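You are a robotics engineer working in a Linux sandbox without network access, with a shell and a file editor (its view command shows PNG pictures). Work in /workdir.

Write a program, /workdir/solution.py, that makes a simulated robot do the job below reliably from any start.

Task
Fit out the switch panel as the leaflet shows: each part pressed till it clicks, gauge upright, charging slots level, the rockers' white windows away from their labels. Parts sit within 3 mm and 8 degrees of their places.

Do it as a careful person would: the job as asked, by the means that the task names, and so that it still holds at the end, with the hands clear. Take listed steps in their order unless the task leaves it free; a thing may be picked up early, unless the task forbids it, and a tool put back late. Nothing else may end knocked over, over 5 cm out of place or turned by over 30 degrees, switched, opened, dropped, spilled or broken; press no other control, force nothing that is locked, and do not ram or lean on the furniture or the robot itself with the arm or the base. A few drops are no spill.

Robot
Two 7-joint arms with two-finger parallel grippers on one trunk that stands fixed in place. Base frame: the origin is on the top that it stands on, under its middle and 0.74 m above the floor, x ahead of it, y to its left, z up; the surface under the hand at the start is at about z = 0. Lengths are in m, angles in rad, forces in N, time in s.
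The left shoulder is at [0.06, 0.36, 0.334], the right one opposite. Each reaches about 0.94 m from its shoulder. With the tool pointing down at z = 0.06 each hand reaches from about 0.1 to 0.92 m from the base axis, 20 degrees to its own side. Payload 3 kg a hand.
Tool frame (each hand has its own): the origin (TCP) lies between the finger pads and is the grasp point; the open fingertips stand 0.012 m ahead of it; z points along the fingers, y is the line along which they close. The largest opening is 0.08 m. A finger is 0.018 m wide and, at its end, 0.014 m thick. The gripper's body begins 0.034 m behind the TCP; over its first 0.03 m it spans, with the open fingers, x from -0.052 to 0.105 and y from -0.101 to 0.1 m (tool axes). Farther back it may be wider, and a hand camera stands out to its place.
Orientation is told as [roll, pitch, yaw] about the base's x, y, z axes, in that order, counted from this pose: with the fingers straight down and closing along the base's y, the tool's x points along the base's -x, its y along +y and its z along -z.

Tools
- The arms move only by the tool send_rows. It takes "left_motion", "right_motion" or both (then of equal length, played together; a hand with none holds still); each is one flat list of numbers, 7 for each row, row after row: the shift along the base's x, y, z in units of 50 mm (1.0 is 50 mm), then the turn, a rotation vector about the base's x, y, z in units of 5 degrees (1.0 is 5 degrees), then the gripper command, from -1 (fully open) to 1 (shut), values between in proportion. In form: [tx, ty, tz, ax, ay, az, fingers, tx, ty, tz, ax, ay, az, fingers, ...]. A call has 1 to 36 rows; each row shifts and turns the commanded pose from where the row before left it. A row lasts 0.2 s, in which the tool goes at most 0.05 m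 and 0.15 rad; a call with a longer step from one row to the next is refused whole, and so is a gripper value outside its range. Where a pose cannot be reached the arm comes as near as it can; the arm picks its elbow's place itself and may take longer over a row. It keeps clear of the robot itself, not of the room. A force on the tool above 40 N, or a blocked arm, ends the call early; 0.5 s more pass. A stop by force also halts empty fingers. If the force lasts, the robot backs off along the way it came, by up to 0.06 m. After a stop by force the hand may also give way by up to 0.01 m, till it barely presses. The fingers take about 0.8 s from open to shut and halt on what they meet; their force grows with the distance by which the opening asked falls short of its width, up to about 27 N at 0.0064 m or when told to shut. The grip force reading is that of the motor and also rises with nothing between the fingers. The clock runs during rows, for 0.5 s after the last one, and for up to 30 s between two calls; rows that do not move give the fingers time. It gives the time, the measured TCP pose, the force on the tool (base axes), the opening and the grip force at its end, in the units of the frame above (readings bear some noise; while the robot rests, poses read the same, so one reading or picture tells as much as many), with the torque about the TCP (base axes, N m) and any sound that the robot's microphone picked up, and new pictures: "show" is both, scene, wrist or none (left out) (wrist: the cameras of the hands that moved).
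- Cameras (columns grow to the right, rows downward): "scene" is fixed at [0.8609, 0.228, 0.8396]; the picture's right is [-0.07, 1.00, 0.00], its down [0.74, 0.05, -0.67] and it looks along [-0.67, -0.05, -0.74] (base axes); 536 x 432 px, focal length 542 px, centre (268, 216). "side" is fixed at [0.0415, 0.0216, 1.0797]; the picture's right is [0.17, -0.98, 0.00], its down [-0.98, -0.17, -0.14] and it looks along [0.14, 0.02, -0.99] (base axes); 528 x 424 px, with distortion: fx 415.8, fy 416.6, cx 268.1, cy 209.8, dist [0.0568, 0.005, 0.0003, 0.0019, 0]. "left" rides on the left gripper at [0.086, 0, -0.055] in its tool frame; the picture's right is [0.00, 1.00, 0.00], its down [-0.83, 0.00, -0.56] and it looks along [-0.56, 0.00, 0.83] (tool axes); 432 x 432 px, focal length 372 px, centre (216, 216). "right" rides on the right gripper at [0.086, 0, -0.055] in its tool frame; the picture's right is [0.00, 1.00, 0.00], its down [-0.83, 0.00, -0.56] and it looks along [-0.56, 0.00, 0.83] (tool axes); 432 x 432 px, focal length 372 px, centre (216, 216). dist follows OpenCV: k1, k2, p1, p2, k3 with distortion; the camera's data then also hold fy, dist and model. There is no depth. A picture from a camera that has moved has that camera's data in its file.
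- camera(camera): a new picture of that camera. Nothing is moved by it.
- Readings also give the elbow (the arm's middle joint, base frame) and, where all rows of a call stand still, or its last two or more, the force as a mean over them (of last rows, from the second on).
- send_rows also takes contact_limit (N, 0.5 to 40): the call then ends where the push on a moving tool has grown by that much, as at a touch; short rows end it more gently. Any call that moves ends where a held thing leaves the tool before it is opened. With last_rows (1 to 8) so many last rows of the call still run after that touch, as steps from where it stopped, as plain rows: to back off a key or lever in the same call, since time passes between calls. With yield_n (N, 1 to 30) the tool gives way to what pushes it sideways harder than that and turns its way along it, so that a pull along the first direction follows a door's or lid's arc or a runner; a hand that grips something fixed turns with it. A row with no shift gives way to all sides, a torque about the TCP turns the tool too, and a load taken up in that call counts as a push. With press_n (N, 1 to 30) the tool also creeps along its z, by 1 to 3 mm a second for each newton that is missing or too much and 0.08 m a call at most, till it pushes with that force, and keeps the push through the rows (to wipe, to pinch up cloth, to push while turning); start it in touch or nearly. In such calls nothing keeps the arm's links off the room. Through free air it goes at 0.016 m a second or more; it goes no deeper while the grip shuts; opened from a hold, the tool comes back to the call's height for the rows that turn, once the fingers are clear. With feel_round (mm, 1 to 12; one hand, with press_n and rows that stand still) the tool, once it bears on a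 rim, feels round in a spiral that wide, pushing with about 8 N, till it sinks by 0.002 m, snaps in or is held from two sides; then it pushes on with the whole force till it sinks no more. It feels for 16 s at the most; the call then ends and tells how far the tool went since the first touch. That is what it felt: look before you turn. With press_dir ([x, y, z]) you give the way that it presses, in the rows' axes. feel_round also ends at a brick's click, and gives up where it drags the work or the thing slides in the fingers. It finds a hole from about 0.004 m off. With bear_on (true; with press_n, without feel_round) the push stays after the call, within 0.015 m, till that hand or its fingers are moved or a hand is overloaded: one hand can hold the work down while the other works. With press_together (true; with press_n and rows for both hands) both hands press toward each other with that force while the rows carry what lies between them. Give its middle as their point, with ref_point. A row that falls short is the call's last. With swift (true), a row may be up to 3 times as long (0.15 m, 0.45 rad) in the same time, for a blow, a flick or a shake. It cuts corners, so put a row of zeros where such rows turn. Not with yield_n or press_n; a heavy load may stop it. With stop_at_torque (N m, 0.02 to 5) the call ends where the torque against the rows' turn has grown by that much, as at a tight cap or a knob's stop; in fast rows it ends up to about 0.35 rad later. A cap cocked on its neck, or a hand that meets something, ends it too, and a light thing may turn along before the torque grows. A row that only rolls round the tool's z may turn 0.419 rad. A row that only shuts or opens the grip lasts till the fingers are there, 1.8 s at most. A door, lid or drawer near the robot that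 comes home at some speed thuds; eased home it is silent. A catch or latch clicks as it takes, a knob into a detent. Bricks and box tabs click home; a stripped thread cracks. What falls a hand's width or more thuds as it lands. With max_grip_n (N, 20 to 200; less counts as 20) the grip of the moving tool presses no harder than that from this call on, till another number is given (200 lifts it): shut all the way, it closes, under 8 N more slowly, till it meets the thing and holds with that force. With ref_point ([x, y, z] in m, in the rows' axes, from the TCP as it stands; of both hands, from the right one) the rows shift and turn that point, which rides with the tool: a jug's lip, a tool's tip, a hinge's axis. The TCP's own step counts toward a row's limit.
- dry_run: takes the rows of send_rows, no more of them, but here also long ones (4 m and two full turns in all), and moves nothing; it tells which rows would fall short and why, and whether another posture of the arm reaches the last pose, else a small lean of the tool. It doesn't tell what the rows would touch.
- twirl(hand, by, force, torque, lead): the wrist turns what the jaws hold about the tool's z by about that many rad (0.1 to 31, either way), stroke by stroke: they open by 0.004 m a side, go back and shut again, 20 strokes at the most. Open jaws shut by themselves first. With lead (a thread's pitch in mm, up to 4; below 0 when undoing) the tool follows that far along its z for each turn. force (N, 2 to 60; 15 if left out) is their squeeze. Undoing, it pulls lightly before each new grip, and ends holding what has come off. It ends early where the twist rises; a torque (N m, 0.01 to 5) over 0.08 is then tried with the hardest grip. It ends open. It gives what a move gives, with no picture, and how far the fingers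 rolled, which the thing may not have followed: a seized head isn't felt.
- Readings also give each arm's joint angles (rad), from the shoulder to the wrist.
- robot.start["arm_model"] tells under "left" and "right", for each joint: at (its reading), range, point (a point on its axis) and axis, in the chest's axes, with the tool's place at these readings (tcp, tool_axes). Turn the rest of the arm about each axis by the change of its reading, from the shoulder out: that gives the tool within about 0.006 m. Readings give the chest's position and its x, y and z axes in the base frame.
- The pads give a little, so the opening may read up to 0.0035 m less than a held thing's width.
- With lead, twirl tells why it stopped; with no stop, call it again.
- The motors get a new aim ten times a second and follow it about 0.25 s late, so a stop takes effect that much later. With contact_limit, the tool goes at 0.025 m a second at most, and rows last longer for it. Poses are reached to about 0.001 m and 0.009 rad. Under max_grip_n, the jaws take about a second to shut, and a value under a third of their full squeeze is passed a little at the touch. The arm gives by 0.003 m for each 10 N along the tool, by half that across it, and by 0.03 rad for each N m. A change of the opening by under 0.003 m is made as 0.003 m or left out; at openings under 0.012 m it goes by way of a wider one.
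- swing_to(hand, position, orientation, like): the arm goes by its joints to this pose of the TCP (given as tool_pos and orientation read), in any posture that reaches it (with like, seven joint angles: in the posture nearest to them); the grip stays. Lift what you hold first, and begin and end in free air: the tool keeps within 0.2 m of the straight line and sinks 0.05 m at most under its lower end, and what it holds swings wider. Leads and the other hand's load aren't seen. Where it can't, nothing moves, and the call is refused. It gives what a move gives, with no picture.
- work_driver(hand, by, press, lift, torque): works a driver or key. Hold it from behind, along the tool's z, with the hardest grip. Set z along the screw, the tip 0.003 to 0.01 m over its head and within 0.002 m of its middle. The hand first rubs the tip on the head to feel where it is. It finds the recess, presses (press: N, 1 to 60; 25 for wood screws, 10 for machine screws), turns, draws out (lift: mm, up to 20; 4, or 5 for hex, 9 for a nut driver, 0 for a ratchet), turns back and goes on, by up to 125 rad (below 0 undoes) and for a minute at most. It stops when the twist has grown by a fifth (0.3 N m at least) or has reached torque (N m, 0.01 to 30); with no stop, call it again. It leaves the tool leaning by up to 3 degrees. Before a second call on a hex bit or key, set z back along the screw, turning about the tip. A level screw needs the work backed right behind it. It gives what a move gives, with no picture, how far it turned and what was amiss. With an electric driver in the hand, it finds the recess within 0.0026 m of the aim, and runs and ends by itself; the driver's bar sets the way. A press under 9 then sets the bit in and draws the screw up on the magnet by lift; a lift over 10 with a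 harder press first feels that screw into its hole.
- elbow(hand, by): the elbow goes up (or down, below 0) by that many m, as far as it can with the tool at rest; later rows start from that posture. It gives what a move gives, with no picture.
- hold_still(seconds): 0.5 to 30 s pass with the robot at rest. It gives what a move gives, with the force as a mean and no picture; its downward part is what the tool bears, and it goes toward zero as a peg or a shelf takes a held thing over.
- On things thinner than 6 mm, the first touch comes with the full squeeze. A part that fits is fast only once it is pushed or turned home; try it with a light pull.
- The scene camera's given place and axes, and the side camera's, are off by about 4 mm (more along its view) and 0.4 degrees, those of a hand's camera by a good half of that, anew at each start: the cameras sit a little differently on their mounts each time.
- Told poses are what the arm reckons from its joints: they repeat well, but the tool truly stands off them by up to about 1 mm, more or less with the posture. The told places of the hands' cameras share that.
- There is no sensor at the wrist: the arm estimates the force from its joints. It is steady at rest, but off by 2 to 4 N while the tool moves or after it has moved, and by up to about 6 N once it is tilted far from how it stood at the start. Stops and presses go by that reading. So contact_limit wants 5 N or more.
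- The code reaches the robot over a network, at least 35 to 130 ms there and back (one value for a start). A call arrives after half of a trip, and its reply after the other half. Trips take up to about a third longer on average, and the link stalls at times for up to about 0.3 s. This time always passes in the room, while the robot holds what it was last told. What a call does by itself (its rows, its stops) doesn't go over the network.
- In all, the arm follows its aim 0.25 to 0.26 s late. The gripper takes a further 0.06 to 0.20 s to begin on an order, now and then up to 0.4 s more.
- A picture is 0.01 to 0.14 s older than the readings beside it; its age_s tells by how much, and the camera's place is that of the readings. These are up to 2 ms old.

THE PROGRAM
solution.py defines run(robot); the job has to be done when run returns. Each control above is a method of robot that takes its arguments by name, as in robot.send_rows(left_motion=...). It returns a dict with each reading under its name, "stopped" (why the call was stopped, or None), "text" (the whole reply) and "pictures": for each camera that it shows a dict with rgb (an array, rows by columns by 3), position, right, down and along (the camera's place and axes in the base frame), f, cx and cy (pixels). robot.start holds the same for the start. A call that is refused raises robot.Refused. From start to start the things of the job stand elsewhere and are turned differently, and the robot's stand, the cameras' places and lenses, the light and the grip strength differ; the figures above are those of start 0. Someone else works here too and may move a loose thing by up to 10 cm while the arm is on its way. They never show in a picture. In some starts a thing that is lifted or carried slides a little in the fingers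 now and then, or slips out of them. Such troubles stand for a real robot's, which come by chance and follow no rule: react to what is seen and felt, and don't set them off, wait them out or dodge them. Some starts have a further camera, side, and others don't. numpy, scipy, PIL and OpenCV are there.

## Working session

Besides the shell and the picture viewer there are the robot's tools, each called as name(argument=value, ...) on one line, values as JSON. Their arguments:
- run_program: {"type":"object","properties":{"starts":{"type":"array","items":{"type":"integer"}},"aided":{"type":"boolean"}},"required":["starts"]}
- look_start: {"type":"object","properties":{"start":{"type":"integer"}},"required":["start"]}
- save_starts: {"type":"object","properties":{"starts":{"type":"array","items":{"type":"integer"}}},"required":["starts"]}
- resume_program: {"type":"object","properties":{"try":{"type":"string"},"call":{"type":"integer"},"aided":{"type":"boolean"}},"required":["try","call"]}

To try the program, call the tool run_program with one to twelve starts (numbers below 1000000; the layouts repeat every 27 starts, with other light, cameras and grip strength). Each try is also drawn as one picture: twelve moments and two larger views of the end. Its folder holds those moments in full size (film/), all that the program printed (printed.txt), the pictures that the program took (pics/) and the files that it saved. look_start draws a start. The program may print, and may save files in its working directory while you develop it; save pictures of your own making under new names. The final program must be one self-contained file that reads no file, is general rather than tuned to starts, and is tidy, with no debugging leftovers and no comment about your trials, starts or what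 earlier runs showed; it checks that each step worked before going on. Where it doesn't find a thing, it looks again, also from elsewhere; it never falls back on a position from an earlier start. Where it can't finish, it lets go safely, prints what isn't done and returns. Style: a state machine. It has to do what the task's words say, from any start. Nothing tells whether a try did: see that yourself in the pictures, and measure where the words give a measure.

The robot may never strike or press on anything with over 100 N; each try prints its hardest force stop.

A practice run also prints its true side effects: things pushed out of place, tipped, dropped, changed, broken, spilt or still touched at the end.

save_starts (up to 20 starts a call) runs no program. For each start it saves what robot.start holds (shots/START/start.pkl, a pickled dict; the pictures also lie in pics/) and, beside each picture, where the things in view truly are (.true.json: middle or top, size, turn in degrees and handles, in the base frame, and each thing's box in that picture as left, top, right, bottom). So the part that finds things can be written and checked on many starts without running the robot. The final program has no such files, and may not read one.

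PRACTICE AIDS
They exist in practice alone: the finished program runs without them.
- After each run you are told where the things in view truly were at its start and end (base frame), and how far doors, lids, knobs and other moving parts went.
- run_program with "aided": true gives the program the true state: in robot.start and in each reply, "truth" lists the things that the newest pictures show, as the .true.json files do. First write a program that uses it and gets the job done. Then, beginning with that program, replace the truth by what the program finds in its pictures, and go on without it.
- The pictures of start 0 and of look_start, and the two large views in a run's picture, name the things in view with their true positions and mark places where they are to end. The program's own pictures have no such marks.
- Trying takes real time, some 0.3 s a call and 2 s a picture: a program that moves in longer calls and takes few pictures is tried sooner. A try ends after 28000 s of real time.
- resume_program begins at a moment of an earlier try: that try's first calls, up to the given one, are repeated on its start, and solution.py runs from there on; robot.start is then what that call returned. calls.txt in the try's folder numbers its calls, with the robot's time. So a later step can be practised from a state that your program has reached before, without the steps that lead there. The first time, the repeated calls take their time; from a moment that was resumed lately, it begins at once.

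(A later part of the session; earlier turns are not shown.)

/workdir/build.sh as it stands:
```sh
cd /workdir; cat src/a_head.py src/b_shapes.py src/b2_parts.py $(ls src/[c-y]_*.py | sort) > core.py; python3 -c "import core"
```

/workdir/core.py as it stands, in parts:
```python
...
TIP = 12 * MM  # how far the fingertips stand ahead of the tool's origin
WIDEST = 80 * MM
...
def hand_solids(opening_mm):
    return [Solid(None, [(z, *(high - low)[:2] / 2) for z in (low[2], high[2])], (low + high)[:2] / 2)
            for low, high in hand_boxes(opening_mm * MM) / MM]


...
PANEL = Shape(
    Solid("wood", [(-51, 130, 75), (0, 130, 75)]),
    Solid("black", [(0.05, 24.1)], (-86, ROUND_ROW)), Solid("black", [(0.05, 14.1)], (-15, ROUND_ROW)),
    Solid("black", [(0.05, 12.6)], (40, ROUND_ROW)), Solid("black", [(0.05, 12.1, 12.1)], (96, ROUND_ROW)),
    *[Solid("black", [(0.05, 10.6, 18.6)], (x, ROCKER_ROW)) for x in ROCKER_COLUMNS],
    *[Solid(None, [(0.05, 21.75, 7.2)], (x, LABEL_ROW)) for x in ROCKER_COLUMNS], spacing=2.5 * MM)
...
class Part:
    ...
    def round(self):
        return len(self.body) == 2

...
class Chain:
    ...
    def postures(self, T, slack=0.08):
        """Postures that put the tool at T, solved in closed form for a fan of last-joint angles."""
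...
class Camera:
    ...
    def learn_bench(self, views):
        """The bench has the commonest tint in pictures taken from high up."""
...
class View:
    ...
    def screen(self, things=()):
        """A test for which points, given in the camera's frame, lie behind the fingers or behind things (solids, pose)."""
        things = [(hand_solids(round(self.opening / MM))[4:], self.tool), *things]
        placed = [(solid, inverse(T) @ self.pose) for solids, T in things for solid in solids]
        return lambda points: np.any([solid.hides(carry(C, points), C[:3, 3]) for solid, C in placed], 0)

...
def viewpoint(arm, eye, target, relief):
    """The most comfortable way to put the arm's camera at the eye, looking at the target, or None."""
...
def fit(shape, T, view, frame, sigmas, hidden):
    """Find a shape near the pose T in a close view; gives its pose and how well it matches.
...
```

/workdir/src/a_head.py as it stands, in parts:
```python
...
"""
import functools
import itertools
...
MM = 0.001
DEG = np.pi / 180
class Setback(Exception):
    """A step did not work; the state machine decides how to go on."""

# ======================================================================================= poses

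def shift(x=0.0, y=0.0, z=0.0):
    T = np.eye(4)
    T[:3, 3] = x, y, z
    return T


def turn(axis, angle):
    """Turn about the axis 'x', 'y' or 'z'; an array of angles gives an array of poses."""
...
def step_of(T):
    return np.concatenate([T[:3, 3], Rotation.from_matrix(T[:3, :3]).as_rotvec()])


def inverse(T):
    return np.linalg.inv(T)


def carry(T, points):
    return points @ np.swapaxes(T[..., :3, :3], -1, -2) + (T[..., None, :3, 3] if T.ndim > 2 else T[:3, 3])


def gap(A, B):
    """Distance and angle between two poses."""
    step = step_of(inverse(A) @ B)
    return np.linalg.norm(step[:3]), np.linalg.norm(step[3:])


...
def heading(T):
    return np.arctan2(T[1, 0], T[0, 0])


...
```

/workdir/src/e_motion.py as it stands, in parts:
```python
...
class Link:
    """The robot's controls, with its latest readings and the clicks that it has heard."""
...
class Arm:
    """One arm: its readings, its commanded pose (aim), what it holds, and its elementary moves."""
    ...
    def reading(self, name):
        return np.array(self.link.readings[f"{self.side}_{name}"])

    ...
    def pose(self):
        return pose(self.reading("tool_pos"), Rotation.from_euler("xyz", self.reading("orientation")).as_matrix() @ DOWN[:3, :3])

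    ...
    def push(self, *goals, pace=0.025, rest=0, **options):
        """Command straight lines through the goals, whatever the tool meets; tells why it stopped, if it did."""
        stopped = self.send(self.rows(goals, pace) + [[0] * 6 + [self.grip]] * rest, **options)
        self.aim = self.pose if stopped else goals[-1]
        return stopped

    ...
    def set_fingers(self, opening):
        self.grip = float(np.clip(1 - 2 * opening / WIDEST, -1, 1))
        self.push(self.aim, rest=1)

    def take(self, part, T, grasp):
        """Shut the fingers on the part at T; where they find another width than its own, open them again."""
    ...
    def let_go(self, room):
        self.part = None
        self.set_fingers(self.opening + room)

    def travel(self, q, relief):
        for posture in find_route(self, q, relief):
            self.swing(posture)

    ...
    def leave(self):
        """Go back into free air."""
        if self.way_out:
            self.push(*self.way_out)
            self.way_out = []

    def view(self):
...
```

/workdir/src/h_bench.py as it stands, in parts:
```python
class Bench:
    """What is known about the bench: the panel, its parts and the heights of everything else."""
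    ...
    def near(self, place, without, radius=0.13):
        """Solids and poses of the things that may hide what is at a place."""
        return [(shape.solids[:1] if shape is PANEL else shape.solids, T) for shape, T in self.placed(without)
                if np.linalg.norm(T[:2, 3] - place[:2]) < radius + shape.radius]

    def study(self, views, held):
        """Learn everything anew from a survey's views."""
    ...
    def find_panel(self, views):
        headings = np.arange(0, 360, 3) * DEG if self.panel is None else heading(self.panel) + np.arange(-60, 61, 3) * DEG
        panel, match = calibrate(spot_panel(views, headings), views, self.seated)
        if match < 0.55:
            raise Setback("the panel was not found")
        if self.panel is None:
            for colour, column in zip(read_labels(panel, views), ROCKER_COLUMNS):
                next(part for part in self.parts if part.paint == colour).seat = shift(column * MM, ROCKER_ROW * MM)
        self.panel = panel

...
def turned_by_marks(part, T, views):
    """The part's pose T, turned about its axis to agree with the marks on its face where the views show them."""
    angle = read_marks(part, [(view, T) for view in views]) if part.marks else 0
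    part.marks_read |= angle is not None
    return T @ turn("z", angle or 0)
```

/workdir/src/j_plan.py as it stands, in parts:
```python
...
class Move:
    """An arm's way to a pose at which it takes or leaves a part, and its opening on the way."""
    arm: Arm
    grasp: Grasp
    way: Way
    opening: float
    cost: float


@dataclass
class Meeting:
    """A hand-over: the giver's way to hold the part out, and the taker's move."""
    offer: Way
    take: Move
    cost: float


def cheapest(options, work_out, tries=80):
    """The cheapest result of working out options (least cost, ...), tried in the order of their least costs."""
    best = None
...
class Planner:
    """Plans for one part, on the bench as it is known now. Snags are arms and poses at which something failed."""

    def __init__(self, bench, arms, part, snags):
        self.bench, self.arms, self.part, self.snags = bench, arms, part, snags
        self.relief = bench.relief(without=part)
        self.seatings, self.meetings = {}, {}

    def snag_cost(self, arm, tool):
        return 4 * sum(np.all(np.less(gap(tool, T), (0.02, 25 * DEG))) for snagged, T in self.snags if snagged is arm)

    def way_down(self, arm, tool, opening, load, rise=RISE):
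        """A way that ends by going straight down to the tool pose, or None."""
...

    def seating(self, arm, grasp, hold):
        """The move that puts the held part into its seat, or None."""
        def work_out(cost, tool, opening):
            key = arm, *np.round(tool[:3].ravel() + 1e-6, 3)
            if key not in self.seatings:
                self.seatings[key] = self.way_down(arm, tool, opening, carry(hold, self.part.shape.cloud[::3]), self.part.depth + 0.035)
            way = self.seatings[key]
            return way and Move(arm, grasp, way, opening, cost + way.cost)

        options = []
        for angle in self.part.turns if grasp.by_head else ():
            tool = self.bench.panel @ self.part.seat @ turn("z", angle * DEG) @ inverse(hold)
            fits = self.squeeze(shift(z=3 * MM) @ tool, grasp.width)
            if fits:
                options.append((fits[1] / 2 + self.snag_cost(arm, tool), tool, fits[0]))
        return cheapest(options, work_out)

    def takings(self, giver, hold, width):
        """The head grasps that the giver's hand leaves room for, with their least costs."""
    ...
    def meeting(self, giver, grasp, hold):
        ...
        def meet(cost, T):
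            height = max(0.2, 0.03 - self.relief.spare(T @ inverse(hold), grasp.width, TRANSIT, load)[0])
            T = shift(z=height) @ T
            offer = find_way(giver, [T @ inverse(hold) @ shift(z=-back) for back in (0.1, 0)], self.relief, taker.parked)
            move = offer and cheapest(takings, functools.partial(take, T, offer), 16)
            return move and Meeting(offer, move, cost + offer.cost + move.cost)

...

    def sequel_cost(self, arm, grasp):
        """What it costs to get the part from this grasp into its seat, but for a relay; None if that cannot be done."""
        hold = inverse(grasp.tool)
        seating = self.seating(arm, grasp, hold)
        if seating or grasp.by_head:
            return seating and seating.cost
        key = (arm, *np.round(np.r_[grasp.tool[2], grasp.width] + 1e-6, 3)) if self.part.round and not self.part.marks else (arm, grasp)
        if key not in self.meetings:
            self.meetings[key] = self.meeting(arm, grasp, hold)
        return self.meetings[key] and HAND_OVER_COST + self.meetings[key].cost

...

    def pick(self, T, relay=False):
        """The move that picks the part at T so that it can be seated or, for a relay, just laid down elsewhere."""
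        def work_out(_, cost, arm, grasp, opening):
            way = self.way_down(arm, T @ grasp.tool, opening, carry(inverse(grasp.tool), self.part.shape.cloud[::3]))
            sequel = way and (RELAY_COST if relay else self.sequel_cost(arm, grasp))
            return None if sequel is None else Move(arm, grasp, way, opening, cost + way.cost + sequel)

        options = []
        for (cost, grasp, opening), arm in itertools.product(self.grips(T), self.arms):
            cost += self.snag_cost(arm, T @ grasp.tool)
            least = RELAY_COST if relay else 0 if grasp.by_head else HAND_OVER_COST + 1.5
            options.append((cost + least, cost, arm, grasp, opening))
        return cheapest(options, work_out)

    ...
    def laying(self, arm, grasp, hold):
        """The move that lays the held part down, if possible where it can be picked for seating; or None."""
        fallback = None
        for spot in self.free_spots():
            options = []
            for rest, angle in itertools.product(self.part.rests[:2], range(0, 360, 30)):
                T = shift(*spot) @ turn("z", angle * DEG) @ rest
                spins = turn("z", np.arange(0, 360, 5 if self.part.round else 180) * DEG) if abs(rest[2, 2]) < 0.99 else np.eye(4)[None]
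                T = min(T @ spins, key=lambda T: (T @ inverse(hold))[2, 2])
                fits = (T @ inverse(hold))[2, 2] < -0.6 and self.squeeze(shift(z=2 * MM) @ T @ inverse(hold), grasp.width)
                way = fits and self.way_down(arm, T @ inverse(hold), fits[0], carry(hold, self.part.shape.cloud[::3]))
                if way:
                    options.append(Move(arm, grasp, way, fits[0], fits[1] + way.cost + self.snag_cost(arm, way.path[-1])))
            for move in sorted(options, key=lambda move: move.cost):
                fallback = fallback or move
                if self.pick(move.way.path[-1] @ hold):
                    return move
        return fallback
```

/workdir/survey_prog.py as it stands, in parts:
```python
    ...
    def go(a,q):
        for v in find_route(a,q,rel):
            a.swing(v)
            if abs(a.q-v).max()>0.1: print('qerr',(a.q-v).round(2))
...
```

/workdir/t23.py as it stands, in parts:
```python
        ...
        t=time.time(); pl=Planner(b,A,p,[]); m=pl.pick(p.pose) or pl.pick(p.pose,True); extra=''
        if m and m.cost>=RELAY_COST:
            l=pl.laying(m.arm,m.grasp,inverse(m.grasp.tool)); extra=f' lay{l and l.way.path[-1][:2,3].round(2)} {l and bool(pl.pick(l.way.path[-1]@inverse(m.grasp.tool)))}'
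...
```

```bash
cd /workdir && python3 - <<'E'
p='/workdir/src/a_head.py'; s=open(p).read()
s=s.replace('''

# ======================================================================================= poses''','''

class Missing(Setback):
    """A thing is not where it was thought to be; the bench has to be surveyed again."""


# ======================================================================================= poses''',1)
open(p,'w').write(s)
p='/workdir/src/h_bench.py'; s=open(p).read()
s=s.replace('raise Setback("the panel was not found")','raise Missing("the panel was not found")')
open(p,'w').write(s)
p='/workdir/src/e_motion.py'; s=open(p).read()
s=s.replace('''        if self.way_out:
            self.push(*self.way_out)
            self.way_out = []
''','''        stopped = self.way_out and self.push(*self.way_out)
        if stopped:
            raise Setback(f"the {self.side} arm was stopped on its way out: {stopped}")
        self.way_out = []

    def press(self, clicks):
        """Push down, harder step by step, until more than so many clicks have been heard; then ease off."""
        at_rest = self.reading("contact_force")[2]
        for _ in range(11):
            if self.link.clicks > clicks or self.reading("contact_force")[2] - at_rest > 33:
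                break
            if self.push(shift(z=-2.2 * MM) @ self.aim):
                break
        self.push(shift(z=self.pose[2, 3] - self.aim[2, 3]) @ self.aim)
''')
open(p,'w').write(s)
p='/workdir/src/j_plan.py'; s=open(p).read()
s=s.replace("self.way_down(arm, tool, opening, carry(hold, self.part.shape.cloud[::3]), self.part.depth + 0.035)","self.way_down(arm, tool, opening, carry(hold, self.part.shape.cloud[::3]), self.part.depth + 0.035)")
s=s.replace('''    cost: float


@dataclass
class Meeting:''','''    cost: float
    relay: bool = False  # the part is picked only to be laid down elsewhere

    @property
    def tool(self):
        return self.way.path[-1]

    def resembles(self, arm, tool):
        return arm is self.arm and np.all(np.less(gap(self.tool, tool), (0.02, 25 * DEG)))


@dataclass
class Meeting:''')
s=s.replace("Snags are arms and poses at which something failed.","Snags are the moves that have failed.")
s=s.replace("return 4 * sum(np.all(np.less(gap(tool, T), (0.02, 25 * DEG))) for snagged, T in self.snags if snagged is arm)","return 4 * sum(move.resembles(arm, tool) for move in self.snags)")
s=s.replace('''    def seating(self, arm, grasp, hold):
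        """The move that puts the held part into its seat, or None."""''','''    def seating(self, arm, grasp, hold, like=None):
        """The move that puts the held part into its seat, or None. It can be asked to be like an earlier move."""''')
s=s.replace("            if fits:\n                options.append((fits[1] / 2","            if fits and (not like or like.resembles(arm, tool)):\n                options.append((fits[1] / 2")
s=s.replace("for back in (0.1, 0)], self.relief, taker.parked)","for back in (0.1, 0, 0)], self.relief, taker.parked)")
s=s.replace('''    def sequel_cost(''','''    def retake(self, giver, T, like):
        """The head grasp and the taker's pose for the part as it is seen held out at T, near the planned ones; or None."""
        options = [(gap(like.tool, T @ grasp.tool)[1], grasp) for _, grasp in self.takings(giver, giver.hold, giver.grasp.width)]
        for angle, grasp in sorted(options, key=lambda option: option[0]):
            if like.resembles(like.arm, T @ grasp.tool) and self.seating(like.arm, grasp, inverse(grasp.tool)):
                return grasp

    def sequel_cost(''').replace("The head grasp and the taker's pose for the part as it is seen held out at T, near the planned ones; or None.","The head grasp for the part as it is seen held out at T, nearly by the planned move; or None.")
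s=s.replace("def pick(self, T, relay=False):","def pick(self, T, relay=False, like=None):")
s=s.replace("cost + way.cost + sequel)","cost + way.cost + sequel, relay)")
s=s.replace("            options.append((cost + least, cost, arm, grasp, opening))","            if not like or like.resembles(arm, T @ grasp.tool):\n                options.append((cost + least, cost, arm, grasp, opening))")
s=s.replace("self.pick(move.way.path[-1] @ hold)","self.pick(move.tool @ hold)")
open(p,'w').write(s)
E
cat > src/k_job.py <<'E'
# =========================================================================== the state machine

# Where the left hand's camera stands in a survey, and what it looks at; the right hand mirrors this.
SURVEY = [((0.66, 0.62, 0.50), (0.33, 0.66, 0)), ((0.70, 0.36, 0.50), (0.33, 0.38, 0)), ((0.70, 0.10, 0.50), (0.33, 0.12, 0)),
          ((0.45, 0.14, 0.50), (0.33, 0.14, 0)), ((0.32, -0.02, 0.47), (0.25, 0.34, 0)), ((0.14, 0.10, 0.50), (0.36, 0.12, 0)),
          ((0.32, 0.36, 0.47), (0.22, 0.00, 0)), ((0.20, 0.42, 0.50), (0.38, 0.42, 0)), ((0.34, 0.28, 0.47), (0.27, 0.62, 0)),
          ((0.36, 0.68, 0.47), (0.27, 0.40, 0)), ((0.20, 0.70, 0.50), (0.30, 0.70, 0))]
MOST_SETBACKS = 12  # for one part
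OVER_SEAT = 5 * MM  # how far over its seat a part is aligned
GOOD_MATCH = 0.45


class Job:
    """Each state is a method that gives the next state. A setback leads to the state `recover`."""

    def __init__(self, robot):
        self.link, self.bench = Link(robot), Bench()
        self.arms = [Arm(self.link, side) for side in ("left", "right")]
        self.arms[0].other, self.arms[1].other = self.arms[::-1]
        self.part = self.bench.parts[0]
        self.move = self.offer_way = None  # what is planned
        self.trouble, self.snags = None, []
        self.surveys = self.setbacks = self.setbacks_in_hand = self.misses = self.taps = self.clicks = 0
        self.faults = []

    def run(self):
        state = self.raise_hands
        while state:
            try:
                state = state()
            except Setback as trouble:
                self.trouble, state = trouble, self.recover

    # ------------------------------------------------------------------------------- helpers

    @property
    def holder(self):
        return next((arm for arm in self.arms if arm.part), None)

    def planner(self):
        return Planner(self.bench, self.arms, self.part, self.snags)

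    def park(self):
        relief = self.bench.relief()
        arms = sorted(self.arms, key=lambda arm: -arm.pose[1, 3] * arm.chain.shoulder[1])
        with contextlib.suppress(Setback):
            arms[0].park(relief)
        for arm in arms[::-1]:
            arm.park(relief)

    def enter(self, arm, way):
        """Send one arm along a way, with the other one parked."""
        relief = self.bench.relief()
        arm.other.park(relief)
        arm.enter(way, relief)

    def see_seat(self, view, T):
        """The pose of the part's seat as a close view shows it, with the part at T; brings the panel's pose up to date."""
        bench, seat = self.bench, self.bench.panel @ self.part.seat
        hidden = view.screen([(self.part.shape.solids, T)] + [(part.shape.solids, bench.panel @ part.seat) for part in bench.seated])
        seen, match = fit(PANEL, bench.panel, view, seat, [3 * MM, 3 * MM, 2 * MM, 0.008, 0.008, 0.02], hidden)
        if match < GOOD_MATCH:
            raise Missing("the panel is not where it was")
        seen = seen @ self.part.seat
        bench.panel = shift(*seen[:2, 3], seat[2, 3]) @ turn("z", heading(seen)) @ inverse(self.part.seat)
        return seen

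    def see_held(self, holder, view, sigmas):
        """The pose of a held part as a close view from either hand shows it; brings its hold up to date."""
        tool = view.tool if view.camera is holder.camera else holder.pose
        T = tool @ holder.hold
        hidden = view.screen([] if view.camera is holder.camera else [(hand_solids(round(holder.opening / MM)), tool)])
        fits = []
        for widening in 1, 3:
            fits.append(fit(self.part.shape, T, view, tool, np.multiply(sigmas, [widening, 1, widening, 1, widening, 1]), hidden))
            if fits[-1][1] > 0.65:
                break
        T, match = max(fits, key=lambda found: found[1])
        if match < GOOD_MATCH:
            raise Setback(f"the {self.part.name} cannot be made out in the {holder.side} hand")
        T = turned_by_marks(self.part, T, [view])
        holder.hold = inverse(tool) @ T
        return T

    def nearest_turn(self, seat, T):
        """The seat, turned in the permitted way that is nearest to the part's pose T."""
        if len(self.part.turns) > 4:
            return seat @ turn("z", heading(inverse(seat) @ T))
        return min(seat @ turn("z", np.array(self.part.turns) * DEG), key=lambda turned: gap(turned, T)[1])

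    # -------------------------------------------------------------------------------- states

    def raise_hands(self):
        for arm in self.arms:
            arm.move(shift(z=max(0, 0.38 - arm.pose[2, 3])) @ arm.pose)
        return self.survey

    def survey(self):
        """Look at the whole bench from many sides; each later survey looks from somewhat different places."""
        self.move, views = None, []
        self.park()
        relief, random = self.bench.relief(), np.random.default_rng(self.surveys)
        for arm in self.arms:
            mirror = np.array([1, np.sign(arm.chain.shoulder[1]), 1])
            for eye, target in SURVEY:
                way = viewpoint(arm, eye * mirror + random.uniform(-1, 1, 3) * min(self.surveys, 2) * 0.025, target * mirror, relief)
                with contextlib.suppress(Setback):
                    if way:
                        arm.travel(way.postures[0], relief)
                        views.append(arm.view())
            arm.park(relief)
            own = [view for view in views if view.camera is arm.camera]
            if not own:
                raise Missing(f"the {arm.side} hand got no view of the bench")
            arm.camera.learn_bench(own)
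        self.surveys += 1
        self.bench.study(views, [arm.part for arm in self.arms])
        return self.choose

    def choose(self):
        """Plan how to pick the next part of the leaflet."""
        self.move, self.setbacks_in_hand = None, 0
        if self.holder:
            return self.decide
        part = next((part for part in self.bench.parts if not part.seated), None)
        if part is None:
            return self.finish
        if part is not self.part:
            self.part, self.setbacks, self.snags = part, 0, []
        if part.pose is None:
            raise Missing(f"the {part.name} is not in sight")
        planner = self.planner()
        self.move = planner.pick(part.pose) or planner.pick(part.pose, relay=True)
        if not self.move:
            raise Missing(f"there is no room to pick the {part.name}")
        return self.approach

    def approach(self):
        self.move.arm.set_fingers(self.move.opening)
        self.enter(self.move.arm, self.move.way)
        return self.inspect

    def inspect(self):
        """Measure the part from just above it, and fit the planned move to it."""
        part, view = self.part, self.move.arm.view()
        middle = carry(part.pose, part.shape.middle)
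        sigmas = [4 * MM, 4 * MM, 0.3 * MM, 0.005, 0.005, 0.08]
        T, match = fit(part.shape, part.pose, view, shift(*middle), sigmas, view.screen(self.bench.near(middle, part)))
        if match < GOOD_MATCH:
            self.bench.doubts.append((part, part.pose[:3, 3]))
            part.pose = self.move = None
            raise Missing(f"the {part.name} is not where it was")
        part.pose = turned_by_marks(part, T, [view])
        move = self.planner().pick(part.pose, self.move.relay, like=self.move)
        if not move:
            raise Setback(f"the {part.name} has to be picked another way")
        self.move = move
        return self.pick

    def pick(self):
        arm, part = self.move.arm, self.part
        gate, hover, tool = self.move.way.path
        arm.set_fingers(self.move.opening)
        arm.way_out = [hover, gate]
        arm.move(hover, shift(z=0.04) @ tool)
        arm.move(tool, contact_limit=10)
        arm.take(part, part.pose, self.move.grasp)
        part.pose = None
        arm.leave()
        return self.decide

    def decide(self):
        """Plan what to do with the held part: seat it, hand it over or else lay it down to be picked anew."""
        arm, planner = self.holder, self.planner()
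        self.move = None
        if self.setbacks_in_hand < 3:
            self.move = planner.seating(arm, arm.grasp, arm.hold)
            if self.move:
                return self.carry_to_seat
            meeting = not arm.grasp.by_head and planner.meeting(arm, arm.grasp, arm.hold)
            if meeting:
                self.offer_way, self.move = meeting.offer, meeting.take
                return self.hold_out
        return self.lay_down

    def hold_out(self):
        taker = self.move.arm
        self.enter(taker.other, self.offer_way)
        taker.set_fingers(self.move.opening)
        taker.enter(self.move.way, self.bench.relief())
        return self.hand_over

    def hand_over(self):
        """The taker measures the part in two looks and takes its head; then the giver lets go."""
        taker, giver = self.move.arm, self.move.arm.other
        T = self.see_held(giver, taker.view(), [3 * MM, 3 * MM, 3 * MM, 0.03, 0.08, 0.03])
        grasp = self.planner().retake(giver, T, self.move)
        if not grasp:
            raise Setback(f"the {self.part.name} has to be handed over another way")
        taker.set_fingers(min(grasp.width + 14 * MM, WIDEST))
        taker.move(T @ grasp.tool @ shift(z=-0.035))
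        T = self.see_held(giver, taker.view(), [1.5 * MM, 1.5 * MM, 1.5 * MM, 0.02, 0.03, 0.02])
        taker.way_out.insert(0, T @ grasp.tool @ shift(z=-0.035))
        taker.move(taker.way_out[0], T @ grasp.tool, contact_limit=10)
        taker.take(self.part, T, grasp)
        giver.let_go(16 * MM)
        giver.leave()
        taker.leave()
        self.setbacks_in_hand = 0
        return self.decide

    def lay_down(self):
        arm, part = self.holder, self.part
        self.move = self.planner().laying(arm, arm.grasp, arm.hold)
        if not self.move:
            raise Missing(f"there is no room to lay the {part.name} down")
        self.enter(arm, self.move.way)
        arm.move(shift(z=0.02) @ self.move.tool)
        arm.push(shift(z=0.5 * MM) @ self.move.tool, contact_limit=7)
        part.pose = self.move.tool @ arm.hold
        arm.let_go(self.move.opening - arm.grasp.width)
        arm.leave()
        return self.choose if self.setbacks <= MOST_SETBACKS else self.finish

    def carry_to_seat(self):
        self.enter(self.move.arm, self.move.way)
        self.misses = self.taps = 0
        return self.sight

    def sight(self):
        """From well above, measure how the part is held and where its seat is, and fit the planned move to that."""
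        arm, view = self.move.arm, self.move.arm.view()
        T = self.see_held(arm, view, [2.5 * MM, 1.5 * MM, 2.5 * MM, 0.02, 0.08, 0.02])
        seat = self.see_seat(view, T)
        move = self.planner().seating(arm, arm.grasp, arm.hold, like=self.move)
        if not (move and self.part.marks_read):
            raise Setback(f"the {self.part.name} cannot be seated as it is held")
        self.move, arm.way_out = move, move.way.path[-2::-1]
        goal = self.nearest_turn(seat, move.tool @ arm.hold) @ shift(z=self.part.depth + OVER_SEAT) @ inverse(T) @ arm.aim
        arm.move(shift(z=0.025) @ goal, shift(z=0.01) @ goal)
        arm.move(goal, contact_limit=10)
        return self.align

    def align(self):
        """Bring the part's tip just over its seat, measuring both in the same pictures."""
        arm = self.move.arm
        for _ in range(4):
            view = arm.view()
            T = self.see_held(arm, view, [1 * MM, 0.7 * MM, 1 * MM, 0.01, 0.03, 0.01])
            goal = self.nearest_turn(self.see_seat(view, T), T) @ shift(z=self.part.depth + OVER_SEAT)
            tip = shift(z=-self.part.depth if self.part.name != "knob" else 0)
            error = step_of(inverse(goal @ tip) @ T @ tip)
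            if np.hypot(*error[:2]) < 0.6 * MM and abs(error[2]) < 2 * MM and np.linalg.norm(error[3:]) < 1.2 * DEG:
                break
            arm.move(goal @ inverse(T) @ arm.aim)
        return self.lower

    def lower(self):
        arm = self.move.arm
        self.clicks, over, home = self.link.clicks, arm.aim, arm.pose[2, 3] - self.part.depth - OVER_SEAT
        arm.push(shift(z=2.5 * MM - self.part.depth - OVER_SEAT) @ over, contact_limit=8)
        if arm.pose[2, 3] - home < 6 * MM:
            return self.press
        arm.push(over)
        self.misses += 1
        if self.misses > 2:
            raise Setback(f"the {self.part.name} does not go into its seat")
        return self.align

    def press(self):
        arm = self.move.arm
        arm.press(self.clicks)
        self.part.pose = arm.pose @ arm.hold
        arm.let_go(self.move.opening - arm.grasp.width)
        arm.move(shift(z=0.05) @ arm.aim)
        return self.check

    def check(self):
        """See that the part sits as it should. One that has not clicked is pressed with the fingertips or picked anew."""
        arm, part, view = self.move.arm, self.part, self.move.arm.view()
        clicked = self.link.clicks > self.clicks
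        try:
            seat = self.see_seat(view, part.pose)
        finally:
            part.seated = clicked
        T, match = fit(part.shape, self.nearest_turn(seat, part.pose), view, seat, [MM, MM, 2 * MM, 0.02, 0.02, 0.02], view.screen())
        T = turned_by_marks(part, T, [view])
        distance, angle = gap(self.nearest_turn(seat, T), T)
        print(f"{part.name}: {'clicked' if clicked else 'no click'}, {distance / MM:.1f} mm and {angle / DEG:.1f} degrees from its place")
        if clicked:
            if match > GOOD_MATCH and (distance > 3 * MM or angle > 8 * DEG):
                self.faults.append(f"the {part.name} does not sit true")
            arm.leave()
            return self.choose
        part.pose = self.bench.panel @ part.seat @ inverse(seat) @ T
        if self.taps < 2 and distance < 5 * MM and angle < 6 * DEG:
            return self.tap
        raise Setback(f"the {part.name} has not clicked")

    def tap(self):
        """Press on the part's top with the shut fingers."""
        arm, over = self.move.arm, self.move.arm.aim
        self.taps += 1
        arm.set_fingers(0)
        top = carry(self.part.pose, np.array([0, 0, self.part.shape.corners[:, 2].max()]))
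        tips = carry(arm.aim, np.array([[-8 * MM, 0, TIP], [0, 0, TIP + MM], [8 * MM, 0, TIP]]))
        touch = shift(*(top - tips[tips[:, 2].argmin()])) @ arm.aim
        arm.move(shift(z=0.015) @ touch)
        arm.push(shift(z=-4 * MM) @ touch, contact_limit=6)
        arm.press(self.clicks)
        arm.move(over)
        arm.set_fingers(self.move.opening)
        return self.check

    def recover(self):
        """Get both arms into free air, and go on from what is known then."""
        print(f"Setback: {self.trouble}.")
        self.setbacks += 1
        self.setbacks_in_hand += 1
        if self.move:
            self.snags.append(self.move)
            self.move = None
        if self.setbacks > MOST_SETBACKS + 3:
            return self.report
        for arm in sorted(self.arms, key=lambda arm: bool(arm.part)):
            arm.leave()
        if self.setbacks > MOST_SETBACKS:
            return self.lay_down if self.holder else self.finish
        if isinstance(self.trouble, Missing) or self.bench.panel is None:
            return self.survey
        return self.decide if self.holder else self.choose

    def finish(self):
        self.park()
        return self.report

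    def report(self):
        faults = self.faults + [f"the {part.name} is not fitted" for part in self.bench.parts if not part.seated]
        print("Not done: " + "; ".join(faults) + "." if faults else "All parts are fitted and have clicked.")


def run(robot):
    Job(robot).run()
E
sed -i 's/^import functools/import contextlib\nimport functools/' src/a_head.py; sh build.sh
export OPENBLAS_NUM_THREADS=1; sed -i 's/l=pl.laying(m.arm,m.grasp,inverse(m.grasp.tool)); extra=.*/extra=" RELAY"/; s/m.cost>=RELAY_COST/m.relay/' t23.py
(timeout 570 python3 t23.py $(seq 27 39) > v/o1.txt 2>&1 & timeout 570 python3 t23.py $(seq 40 51) 53 > v/o2.txt 2>&1; wait); cat v/o1.txt v/o2.txt | sed 's/ [0-4]s//g'
```

```text
27 gau lH 22.1 RELAY | cha lH 0.8 | pow lB 15.3 7s | dim lB 15.8 | kno rH 1.6 | red NONE | gre NONE | blu rB 27.8 RELAY | yel rB 27.9 RELAY
28 gau lH 6.3 | cha lH 4.0 | pow NONE | dim rB 28.8 RELAY | kno lH 0.5 | red rB 14.3 7s | gre NONE | blu rB 10.3 | yel NONE
29 gau NONE | cha rH 1.2 | pow NONE | dim NONE | kno NONE 8s | red NONE | gre lB 23.0 | blu NONE | yel rB 23.0 RELAY
30 gau rB 27.6 RELAY 8s | cha lH 8.0 | pow NONE | dim rB 23.0 RELAY | kno rH 3.4 | red NONE | gre lB 20.0 RELAY | blu rB 29.0 | yel NONE
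31 gau rH 1.2 | cha rH 1.5 | pow NONE | dim NONE | kno lH 5.7 | red lB 14.0 | gre NONE | blu NONE | yel NONE
32 gau lH 3.8 | cha lH 1.3 | pow NONE | dim NONE | kno lH 0.5 | red NONE | gre NONE | blu NONE | yel rB 25.6 RELAY
33 gau lH 1.5 | cha rH 1.4 | pow NONE | dim NONE | kno lH 0.5 | red NONE | gre NONE | blu NONE | yel NONE
34 gau NONE | cha lH 0.8 | pow lB 13.8 6s | dim NONE | kno lH 0.5 | red rB 11.9 | gre rB 25.0 | blu NONE | yel rB 20.0 RELAY
35 gau lH 1.1 | cha lH 1.5 | pow lB 8.6 15s | dim NONE | kno rH 4.5 | red NONE | gre NONE | blu lB 13.8 7s | yel NONE
36 gau lH 1.5 | cha rH 2.2 | pow NONE | dim rB 17.8 | kno lH 2.6 | red NONE | gre NONE | blu rB 25.3 | yel NONE
37 gau NONE | cha lH 2.2 | pow NONE | dim rB 18.4 | kno rH 2.9 | red rB 27.2 | gre NONE | blu NONE | yel NONE
38 gau lH 1.1 | cha lH 0.9 | pow lB 13.0 8s | dim lB 27.5 RELAY | kno lH 8.5 | red NONE | gre rB 20.8 | blu NONE | yel NONE
39 gau lB 26.5 RELAY 7s | cha rH 2.3 | pow lB 12.6 15s | dim NONE | kno NONE | red NONE | gre rB 10.2 | blu NONE | yel rB 26.9 RELAY
40 gau lH 1.5 | cha lH 2.2 | pow rB 11.5 6s | dim NONE | kno NONE 10s | red NONE | gre rB 10.2 5s | blu NONE | yel lB 26.9 RELAY
41 gau lH 3.1 | cha lH 1.0 | pow NONE | dim NONE | kno lH 1.5 | red NONE | gre NONE | blu rB 25.3 | yel rB 26.2 RELAY
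42 gau lH 4.4 | cha lH 0.7 | pow rB 17.4 7s | dim NONE | kno lH 6.5 5s | red NONE | gre rB 13.4 | blu NONE | yel rB 25.6 RELAY
43 gau lH 1.1 | cha lH 1.9 | pow NONE | dim NONE | kno lH 0.5 | red NONE | gre NONE | blu rB 24.7 | yel rB 25.6 RELAY
44 gau NONE 16s | cha rH 1.0 | pow NONE | dim lB 16.7 | kno NONE | red rB 28.2 | gre NONE | blu NONE | yel NONE
45 gau lH 21.4 RELAY 17s | cha rH 1.1 | pow NONE | dim NONE | kno NONE | red lB 30.5 RELAY | gre rB 9.5 | blu NONE | yel NONE
46 gau lH 5.0 | cha rH 1.6 | pow lB 16.7 5s | dim NONE | kno lH 6.8 | red NONE | gre NONE | blu NONE | yel rB 23.6 RELAY
47 gau lH 4.1 | cha lH 1.2 | pow NONE | dim lB 23.0 RELAY | kno lH 0.8 | red NONE | gre rB 24.5 | blu rB 9.8 | yel rB 20.2 RELAY
48 gau rH 4.0 5s | cha lH 1.3 | pow NONE | dim NONE | kno lH 4.5 | red NONE | gre NONE | blu NONE | yel rB 23.0 RELAY
49 gau lH 1.3 | cha lH 1.5 | pow NONE | dim NONE | kno rH 3.2 | red NONE | gre NONE | blu rB 22.6 | yel lB 23.0 RELAY
50 gau lH 2.8 5s | cha rH 1.0 | pow NONE | dim lB 12.9 | kno NONE | red NONE | gre NONE | blu NONE | yel NONE
51 gau lH 3.2 | cha lH 0.7 | pow lB 28.5 RELAY | dim NONE | kno lH 0.9 | red lB 24.4 | gre NONE | blu NONE | yel lB 25.6 RELAY
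53 gau NONE | cha rH 3.6 | pow lB 11.8 12s | dim rB 20.3 RELAY | kno rH 2.8 | red lB 25.6 RELAY | gre lB 13.2 | blu NONE | yel lB 20.8 RELAY
```

```bash
cd /workdir && ls && wc -l src/*.py && cat build.sh && cat src/a_head.py src/b_shapes.py
```

```text
__pycache__
build.sh
core.py
crop.py
dev2.py
devlog.py
dump.py
meas.py
mont.py
old
pics
runs
shots
solution.py
src
start0
survey_prog.py
sv.py
t10.py
t11.py
t12.py
t13.py
t14.py
t15.py
t16.py
t17.py
t18.py
t19.py
t20.py
t21.py
t22.py
t23.py
t24.py
t9.py
tr.py
truthtab.py
v
  100 src/a_head.py
  152 src/b2_parts.py
  107 src/b_shapes.py
  112 src/c_arm.py
  211 src/d_view.py
  166 src/e_motion.py
  158 src/f_room.py
  184 src/g_find.py
   92 src/h_bench.py
  209 src/j_plan.py
  343 src/k_job.py
 1834 total
cd /workdir; cat src/a_head.py src/b_shapes.py src/b2_parts.py $(ls src/[c-y]_*.py | sort) > core.py; python3 -c "import core"
"""Fit out the switch panel with two arms.

A state machine (class Job, at the end) surveys the bench with the hand cameras and then takes the
parts in the leaflet's order. A standing part is picked by its head. A lying one is picked by its
body and handed to the other hand, which takes its head. The part and its hole are measured in one
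picture, and the part is lowered, pressed till it clicks and checked.

Poses are 4 x 4 matrices in the base frame. Lengths are in m, angles in rad, forces in N.
"""
import contextlib
import functools
import itertools
from dataclasses import dataclass, field

import cv2
import numpy as np
from scipy import ndimage
from scipy.optimize import linear_sum_assignment
from scipy.spatial import cKDTree
from scipy.spatial.transform import Rotation

MM = 0.001
DEG = np.pi / 180


class Setback(Exception):
    """A step did not work; the state machine decides how to go on."""


class Missing(Setback):
    """A thing is not where it was thought to be; the bench has to be surveyed again."""


# ======================================================================================= poses

def shift(x=0.0, y=0.0, z=0.0):
    T = np.eye(4)
    T[:3, 3] = x, y, z
    return T


def turn(axis, angle):
    """Turn about the axis 'x', 'y' or 'z'; an array of angles gives an array of poses."""
    i, j = {"x": (1, 2), "y": (2, 0), "z": (0, 1)}[axis]
    T = np.broadcast_to(np.eye(4), np.shape(angle) + (4, 4)).copy()
    T[..., i, i] = T[..., j, j] = np.cos(angle)
    T[..., j, i] = np.sin(angle)
    T[..., i, j] = -np.sin(angle)
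    return T


def pose(position, axes):
    T = shift(*position)
    T[:3, :3] = axes
    return T


def nudge(step):
    """The pose of a small step: three shifts, then a rotation vector."""
    return pose(step[:3], Rotation.from_rotvec(step[3:6]).as_matrix())


def step_of(T):
    return np.concatenate([T[:3, 3], Rotation.from_matrix(T[:3, :3]).as_rotvec()])


def inverse(T):
    return np.linalg.inv(T)


def carry(T, points):
    return points @ np.swapaxes(T[..., :3, :3], -1, -2) + (T[..., None, :3, 3] if T.ndim > 2 else T[:3, 3])


def gap(A, B):
    """Distance and angle between two poses."""
    step = step_of(inverse(A) @ B)
    return np.linalg.norm(step[:3]), np.linalg.norm(step[3:])


def between(A, B, share):
    spin = Rotation.from_matrix(B[:3, :3] @ A[:3, :3].T).as_rotvec()
    return pose(A[:3, 3] + share * (B[:3, 3] - A[:3, 3]), Rotation.from_rotvec(share * spin).as_matrix() @ A[:3, :3])


def unit(v):
    return v / (np.linalg.norm(v, axis=-1, keepdims=True) + 1e-12)


def wrap(angle):
    return (angle + np.pi) % (2 * np.pi) - np.pi


def heading(T):
    return np.arctan2(T[1, 0], T[0, 0])


DOWN = turn("y", np.pi)  # the tool's axes at roll = pitch = yaw = 0


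# ====================================================================================== shapes

class Solid:
    """A convex piece through rings (z, half x, half y) or (z, radius), given in mm."""

    def __init__(self, paint, rings, at=(0, 0)):
        self.paint, self.round = paint, len(rings[0]) == 2
        if self.round:
            angles = np.linspace(0, 2 * np.pi, 40, endpoint=False)
            outline = np.column_stack([np.cos(angles), np.sin(angles)]) * 1.002
        else:
            outline = np.array([[1, -1], [1, 1], [-1, 1], [-1, -1]])
        self.rings = MM * np.array([np.column_stack([outline * ring[1:] + at, np.full(len(outline), ring[0])]) for ring in rings])
        self.flat = len(rings) == 1
        following = np.roll(self.rings, -1, 1)
        self.walls = unit(np.cross(following[:-1] - self.rings[:-1], self.rings[1:] - self.rings[:-1]))
        self.normals = np.vstack([self.walls.reshape(-1, 3), [0, 0, -1], [0, 0, 1]])
        self.offsets = (self.normals * np.vstack([self.rings[:-1].reshape(-1, 3), self.rings[0, 0], self.rings[-1, 0]])).sum(1)

    def edges(self, spacing):
        """Rows of point, direction and the normals of the two faces that meet there."""
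        count = self.rings.shape[1]
        up = np.tile([0.0, 0, 1], (1, count, 1))
        faces = np.concatenate([up, up] if self.flat else [-up, self.walls, up])
        lines = [(ring[i], ring[(i + 1) % count], faces[k, i], faces[k + 1, i]) for k, ring in enumerate(self.rings) for i in range(count)]
        lines += [(self.rings[k, i], self.rings[k + 1, i], wall[i - 1], wall[i]) for k, wall in enumerate(self.walls) for i in range(count)]
        return np.array([[*(a + share * (b - a)), *unit(b - a), *one, *other]
                         for a, b, one, other in lines for share in spread(np.linalg.norm(b - a), spacing)])

    def skin(self, spacing):
        """Rows of point and normal, evenly spread over the surface."""
        rows = []
        for lower, upper, wall in zip(self.rings, self.rings[1:], self.walls):
            corners = np.linalg.norm(np.roll(lower, -1, 0) - lower, axis=1).cumsum()
            for rise in spread(np.linalg.norm(upper[0] - lower[0]), spacing):
                ring = lower + rise * (upper - lower)
                place = np.interp(spread(corners[-1], spacing) * corners[-1], np.r_[0, corners], np.arange(len(ring) + 1))
                index, share = place.astype(int), place[:, None] % 1
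                rows.append(np.hstack([ring[index] * (1 - share) + np.roll(ring, -1, 0)[index] * share, wall[index]]))
        for ring, sign in [(self.rings[-1], 1)] + ([] if self.flat else [(self.rings[0], -1)]):
            low, size = ring.min(0), np.ptp(ring, axis=0)
            shares = np.array(list(itertools.product(spread(size[0], spacing), spread(size[1], spacing), [0])))
            points = (low + shares * size)[(np.hypot(*(shares[:, :2] - 0.5).T) < 0.5) | (not self.round)]
            rows.append(np.hstack([points, np.tile([0, 0, sign], (len(points), 1))]))
        return np.vstack(rows)

    def hides(self, points, eye):
        """Which of the points lie behind this piece, seen from the eye."""
        if self.flat:
            low, high = self.rings[0].min(0), self.rings[0].max(0)
            inside = np.linalg.norm((points - (low + high) / 2)[:, :2] / (high - low)[:2], ord=2 if self.round else np.inf, axis=1) < 0.5
            return inside & (points[:, 2] < low[2] - 0.01 * MM) & (points[:, 2] > low[2] - 0.2 * MM)
        rate = (eye - points) @ self.normals.T
        with np.errstate(divide="ignore", invalid="ignore"):
            reach = (self.offsets - 0.1 * MM - points @ self.normals.T) / rate
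        return np.maximum(np.where(rate < 0, reach, 0).max(1), 0) < np.minimum(np.where(rate >= 0, reach, 1).min(1), 1)


def spread(length, spacing):
    count = max(1, round(length / spacing))
    return (np.arange(count) + 0.5) / count


class Shape:
    """Convex pieces and flat markings, sampled for matching against pictures and for clearance."""

    def __init__(self, *solids, spacing=1.5 * MM):
        self.solids = solids
        edges, skins = [solid.edges(spacing) for solid in solids], [solid.skin(2 * spacing) for solid in solids]
        self.edges, self.skin = np.vstack(edges), np.vstack(skins)
        self.skin_paints = np.repeat([PAINTS.index(solid.paint) if solid.paint else -1 for solid in solids], [len(skin) for skin in skins])
        self.patch = (2 * spacing) ** 2
        bend = (self.edges[:, 6:9] * self.edges[:, 9:12]).sum(1)
        self.sharp = (bend < 0.2) | np.repeat([solid.flat for solid in solids], [len(edge) for edge in edges])
        self.corners = np.vstack([solid.rings.reshape(-1, 3) for solid in solids])
        self.cloud = np.vstack([self.corners] + [skin[:, :3] for skin, solid in zip(skins, solids) if not solid.flat])
        self.middle = (self.corners.min(0) + self.corners.max(0)) / 2
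        self.radius = np.linalg.norm(self.corners - self.middle, axis=1).max()
        self.aspects = {}

    def hides(self, points, eye):
        return np.any([solid.hides(points, eye) for solid in self.solids], 0)

    def outline(self, eye):
        """Points and directions of the edges that show from the eye."""
        towards = eye - self.edges[:, :3]
        one, other = (self.edges[:, 6:9] * towards).sum(1) > 0, (self.edges[:, 9:12] * towards).sum(1) > 0
        edges = self.edges[(one != other) | (one & self.sharp)]
        edges = edges[~self.hides(edges[:, :3], eye)]
        return edges[:, :3], edges[:, 3:6]

    def face(self, eye):
        """Surface points that show from the eye, their paints and their areas as seen."""
        slant = (self.skin[:, 3:] * unit(eye - self.skin[:, :3])).sum(1)
        shown = np.flatnonzero(slant > 0.1)
        shown = shown[~self.hides(self.skin[shown, :3], eye)]
        return self.skin[shown, :3], self.skin_paints[shown], slant[shown] * self.patch

    def aspect(self, eye):
        """Roughly the face and the outline for a distant eye, remembered by direction."""
        direction = tuple(np.round(5 * unit(eye - self.middle)))
        if direction not in self.aspects:
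            eye = self.middle + 0.4 * unit(np.array(direction))
            self.aspects[direction] = [[values[::2] for values in part] for part in (self.face(eye), self.outline(eye))]
        return self.aspects[direction]
```

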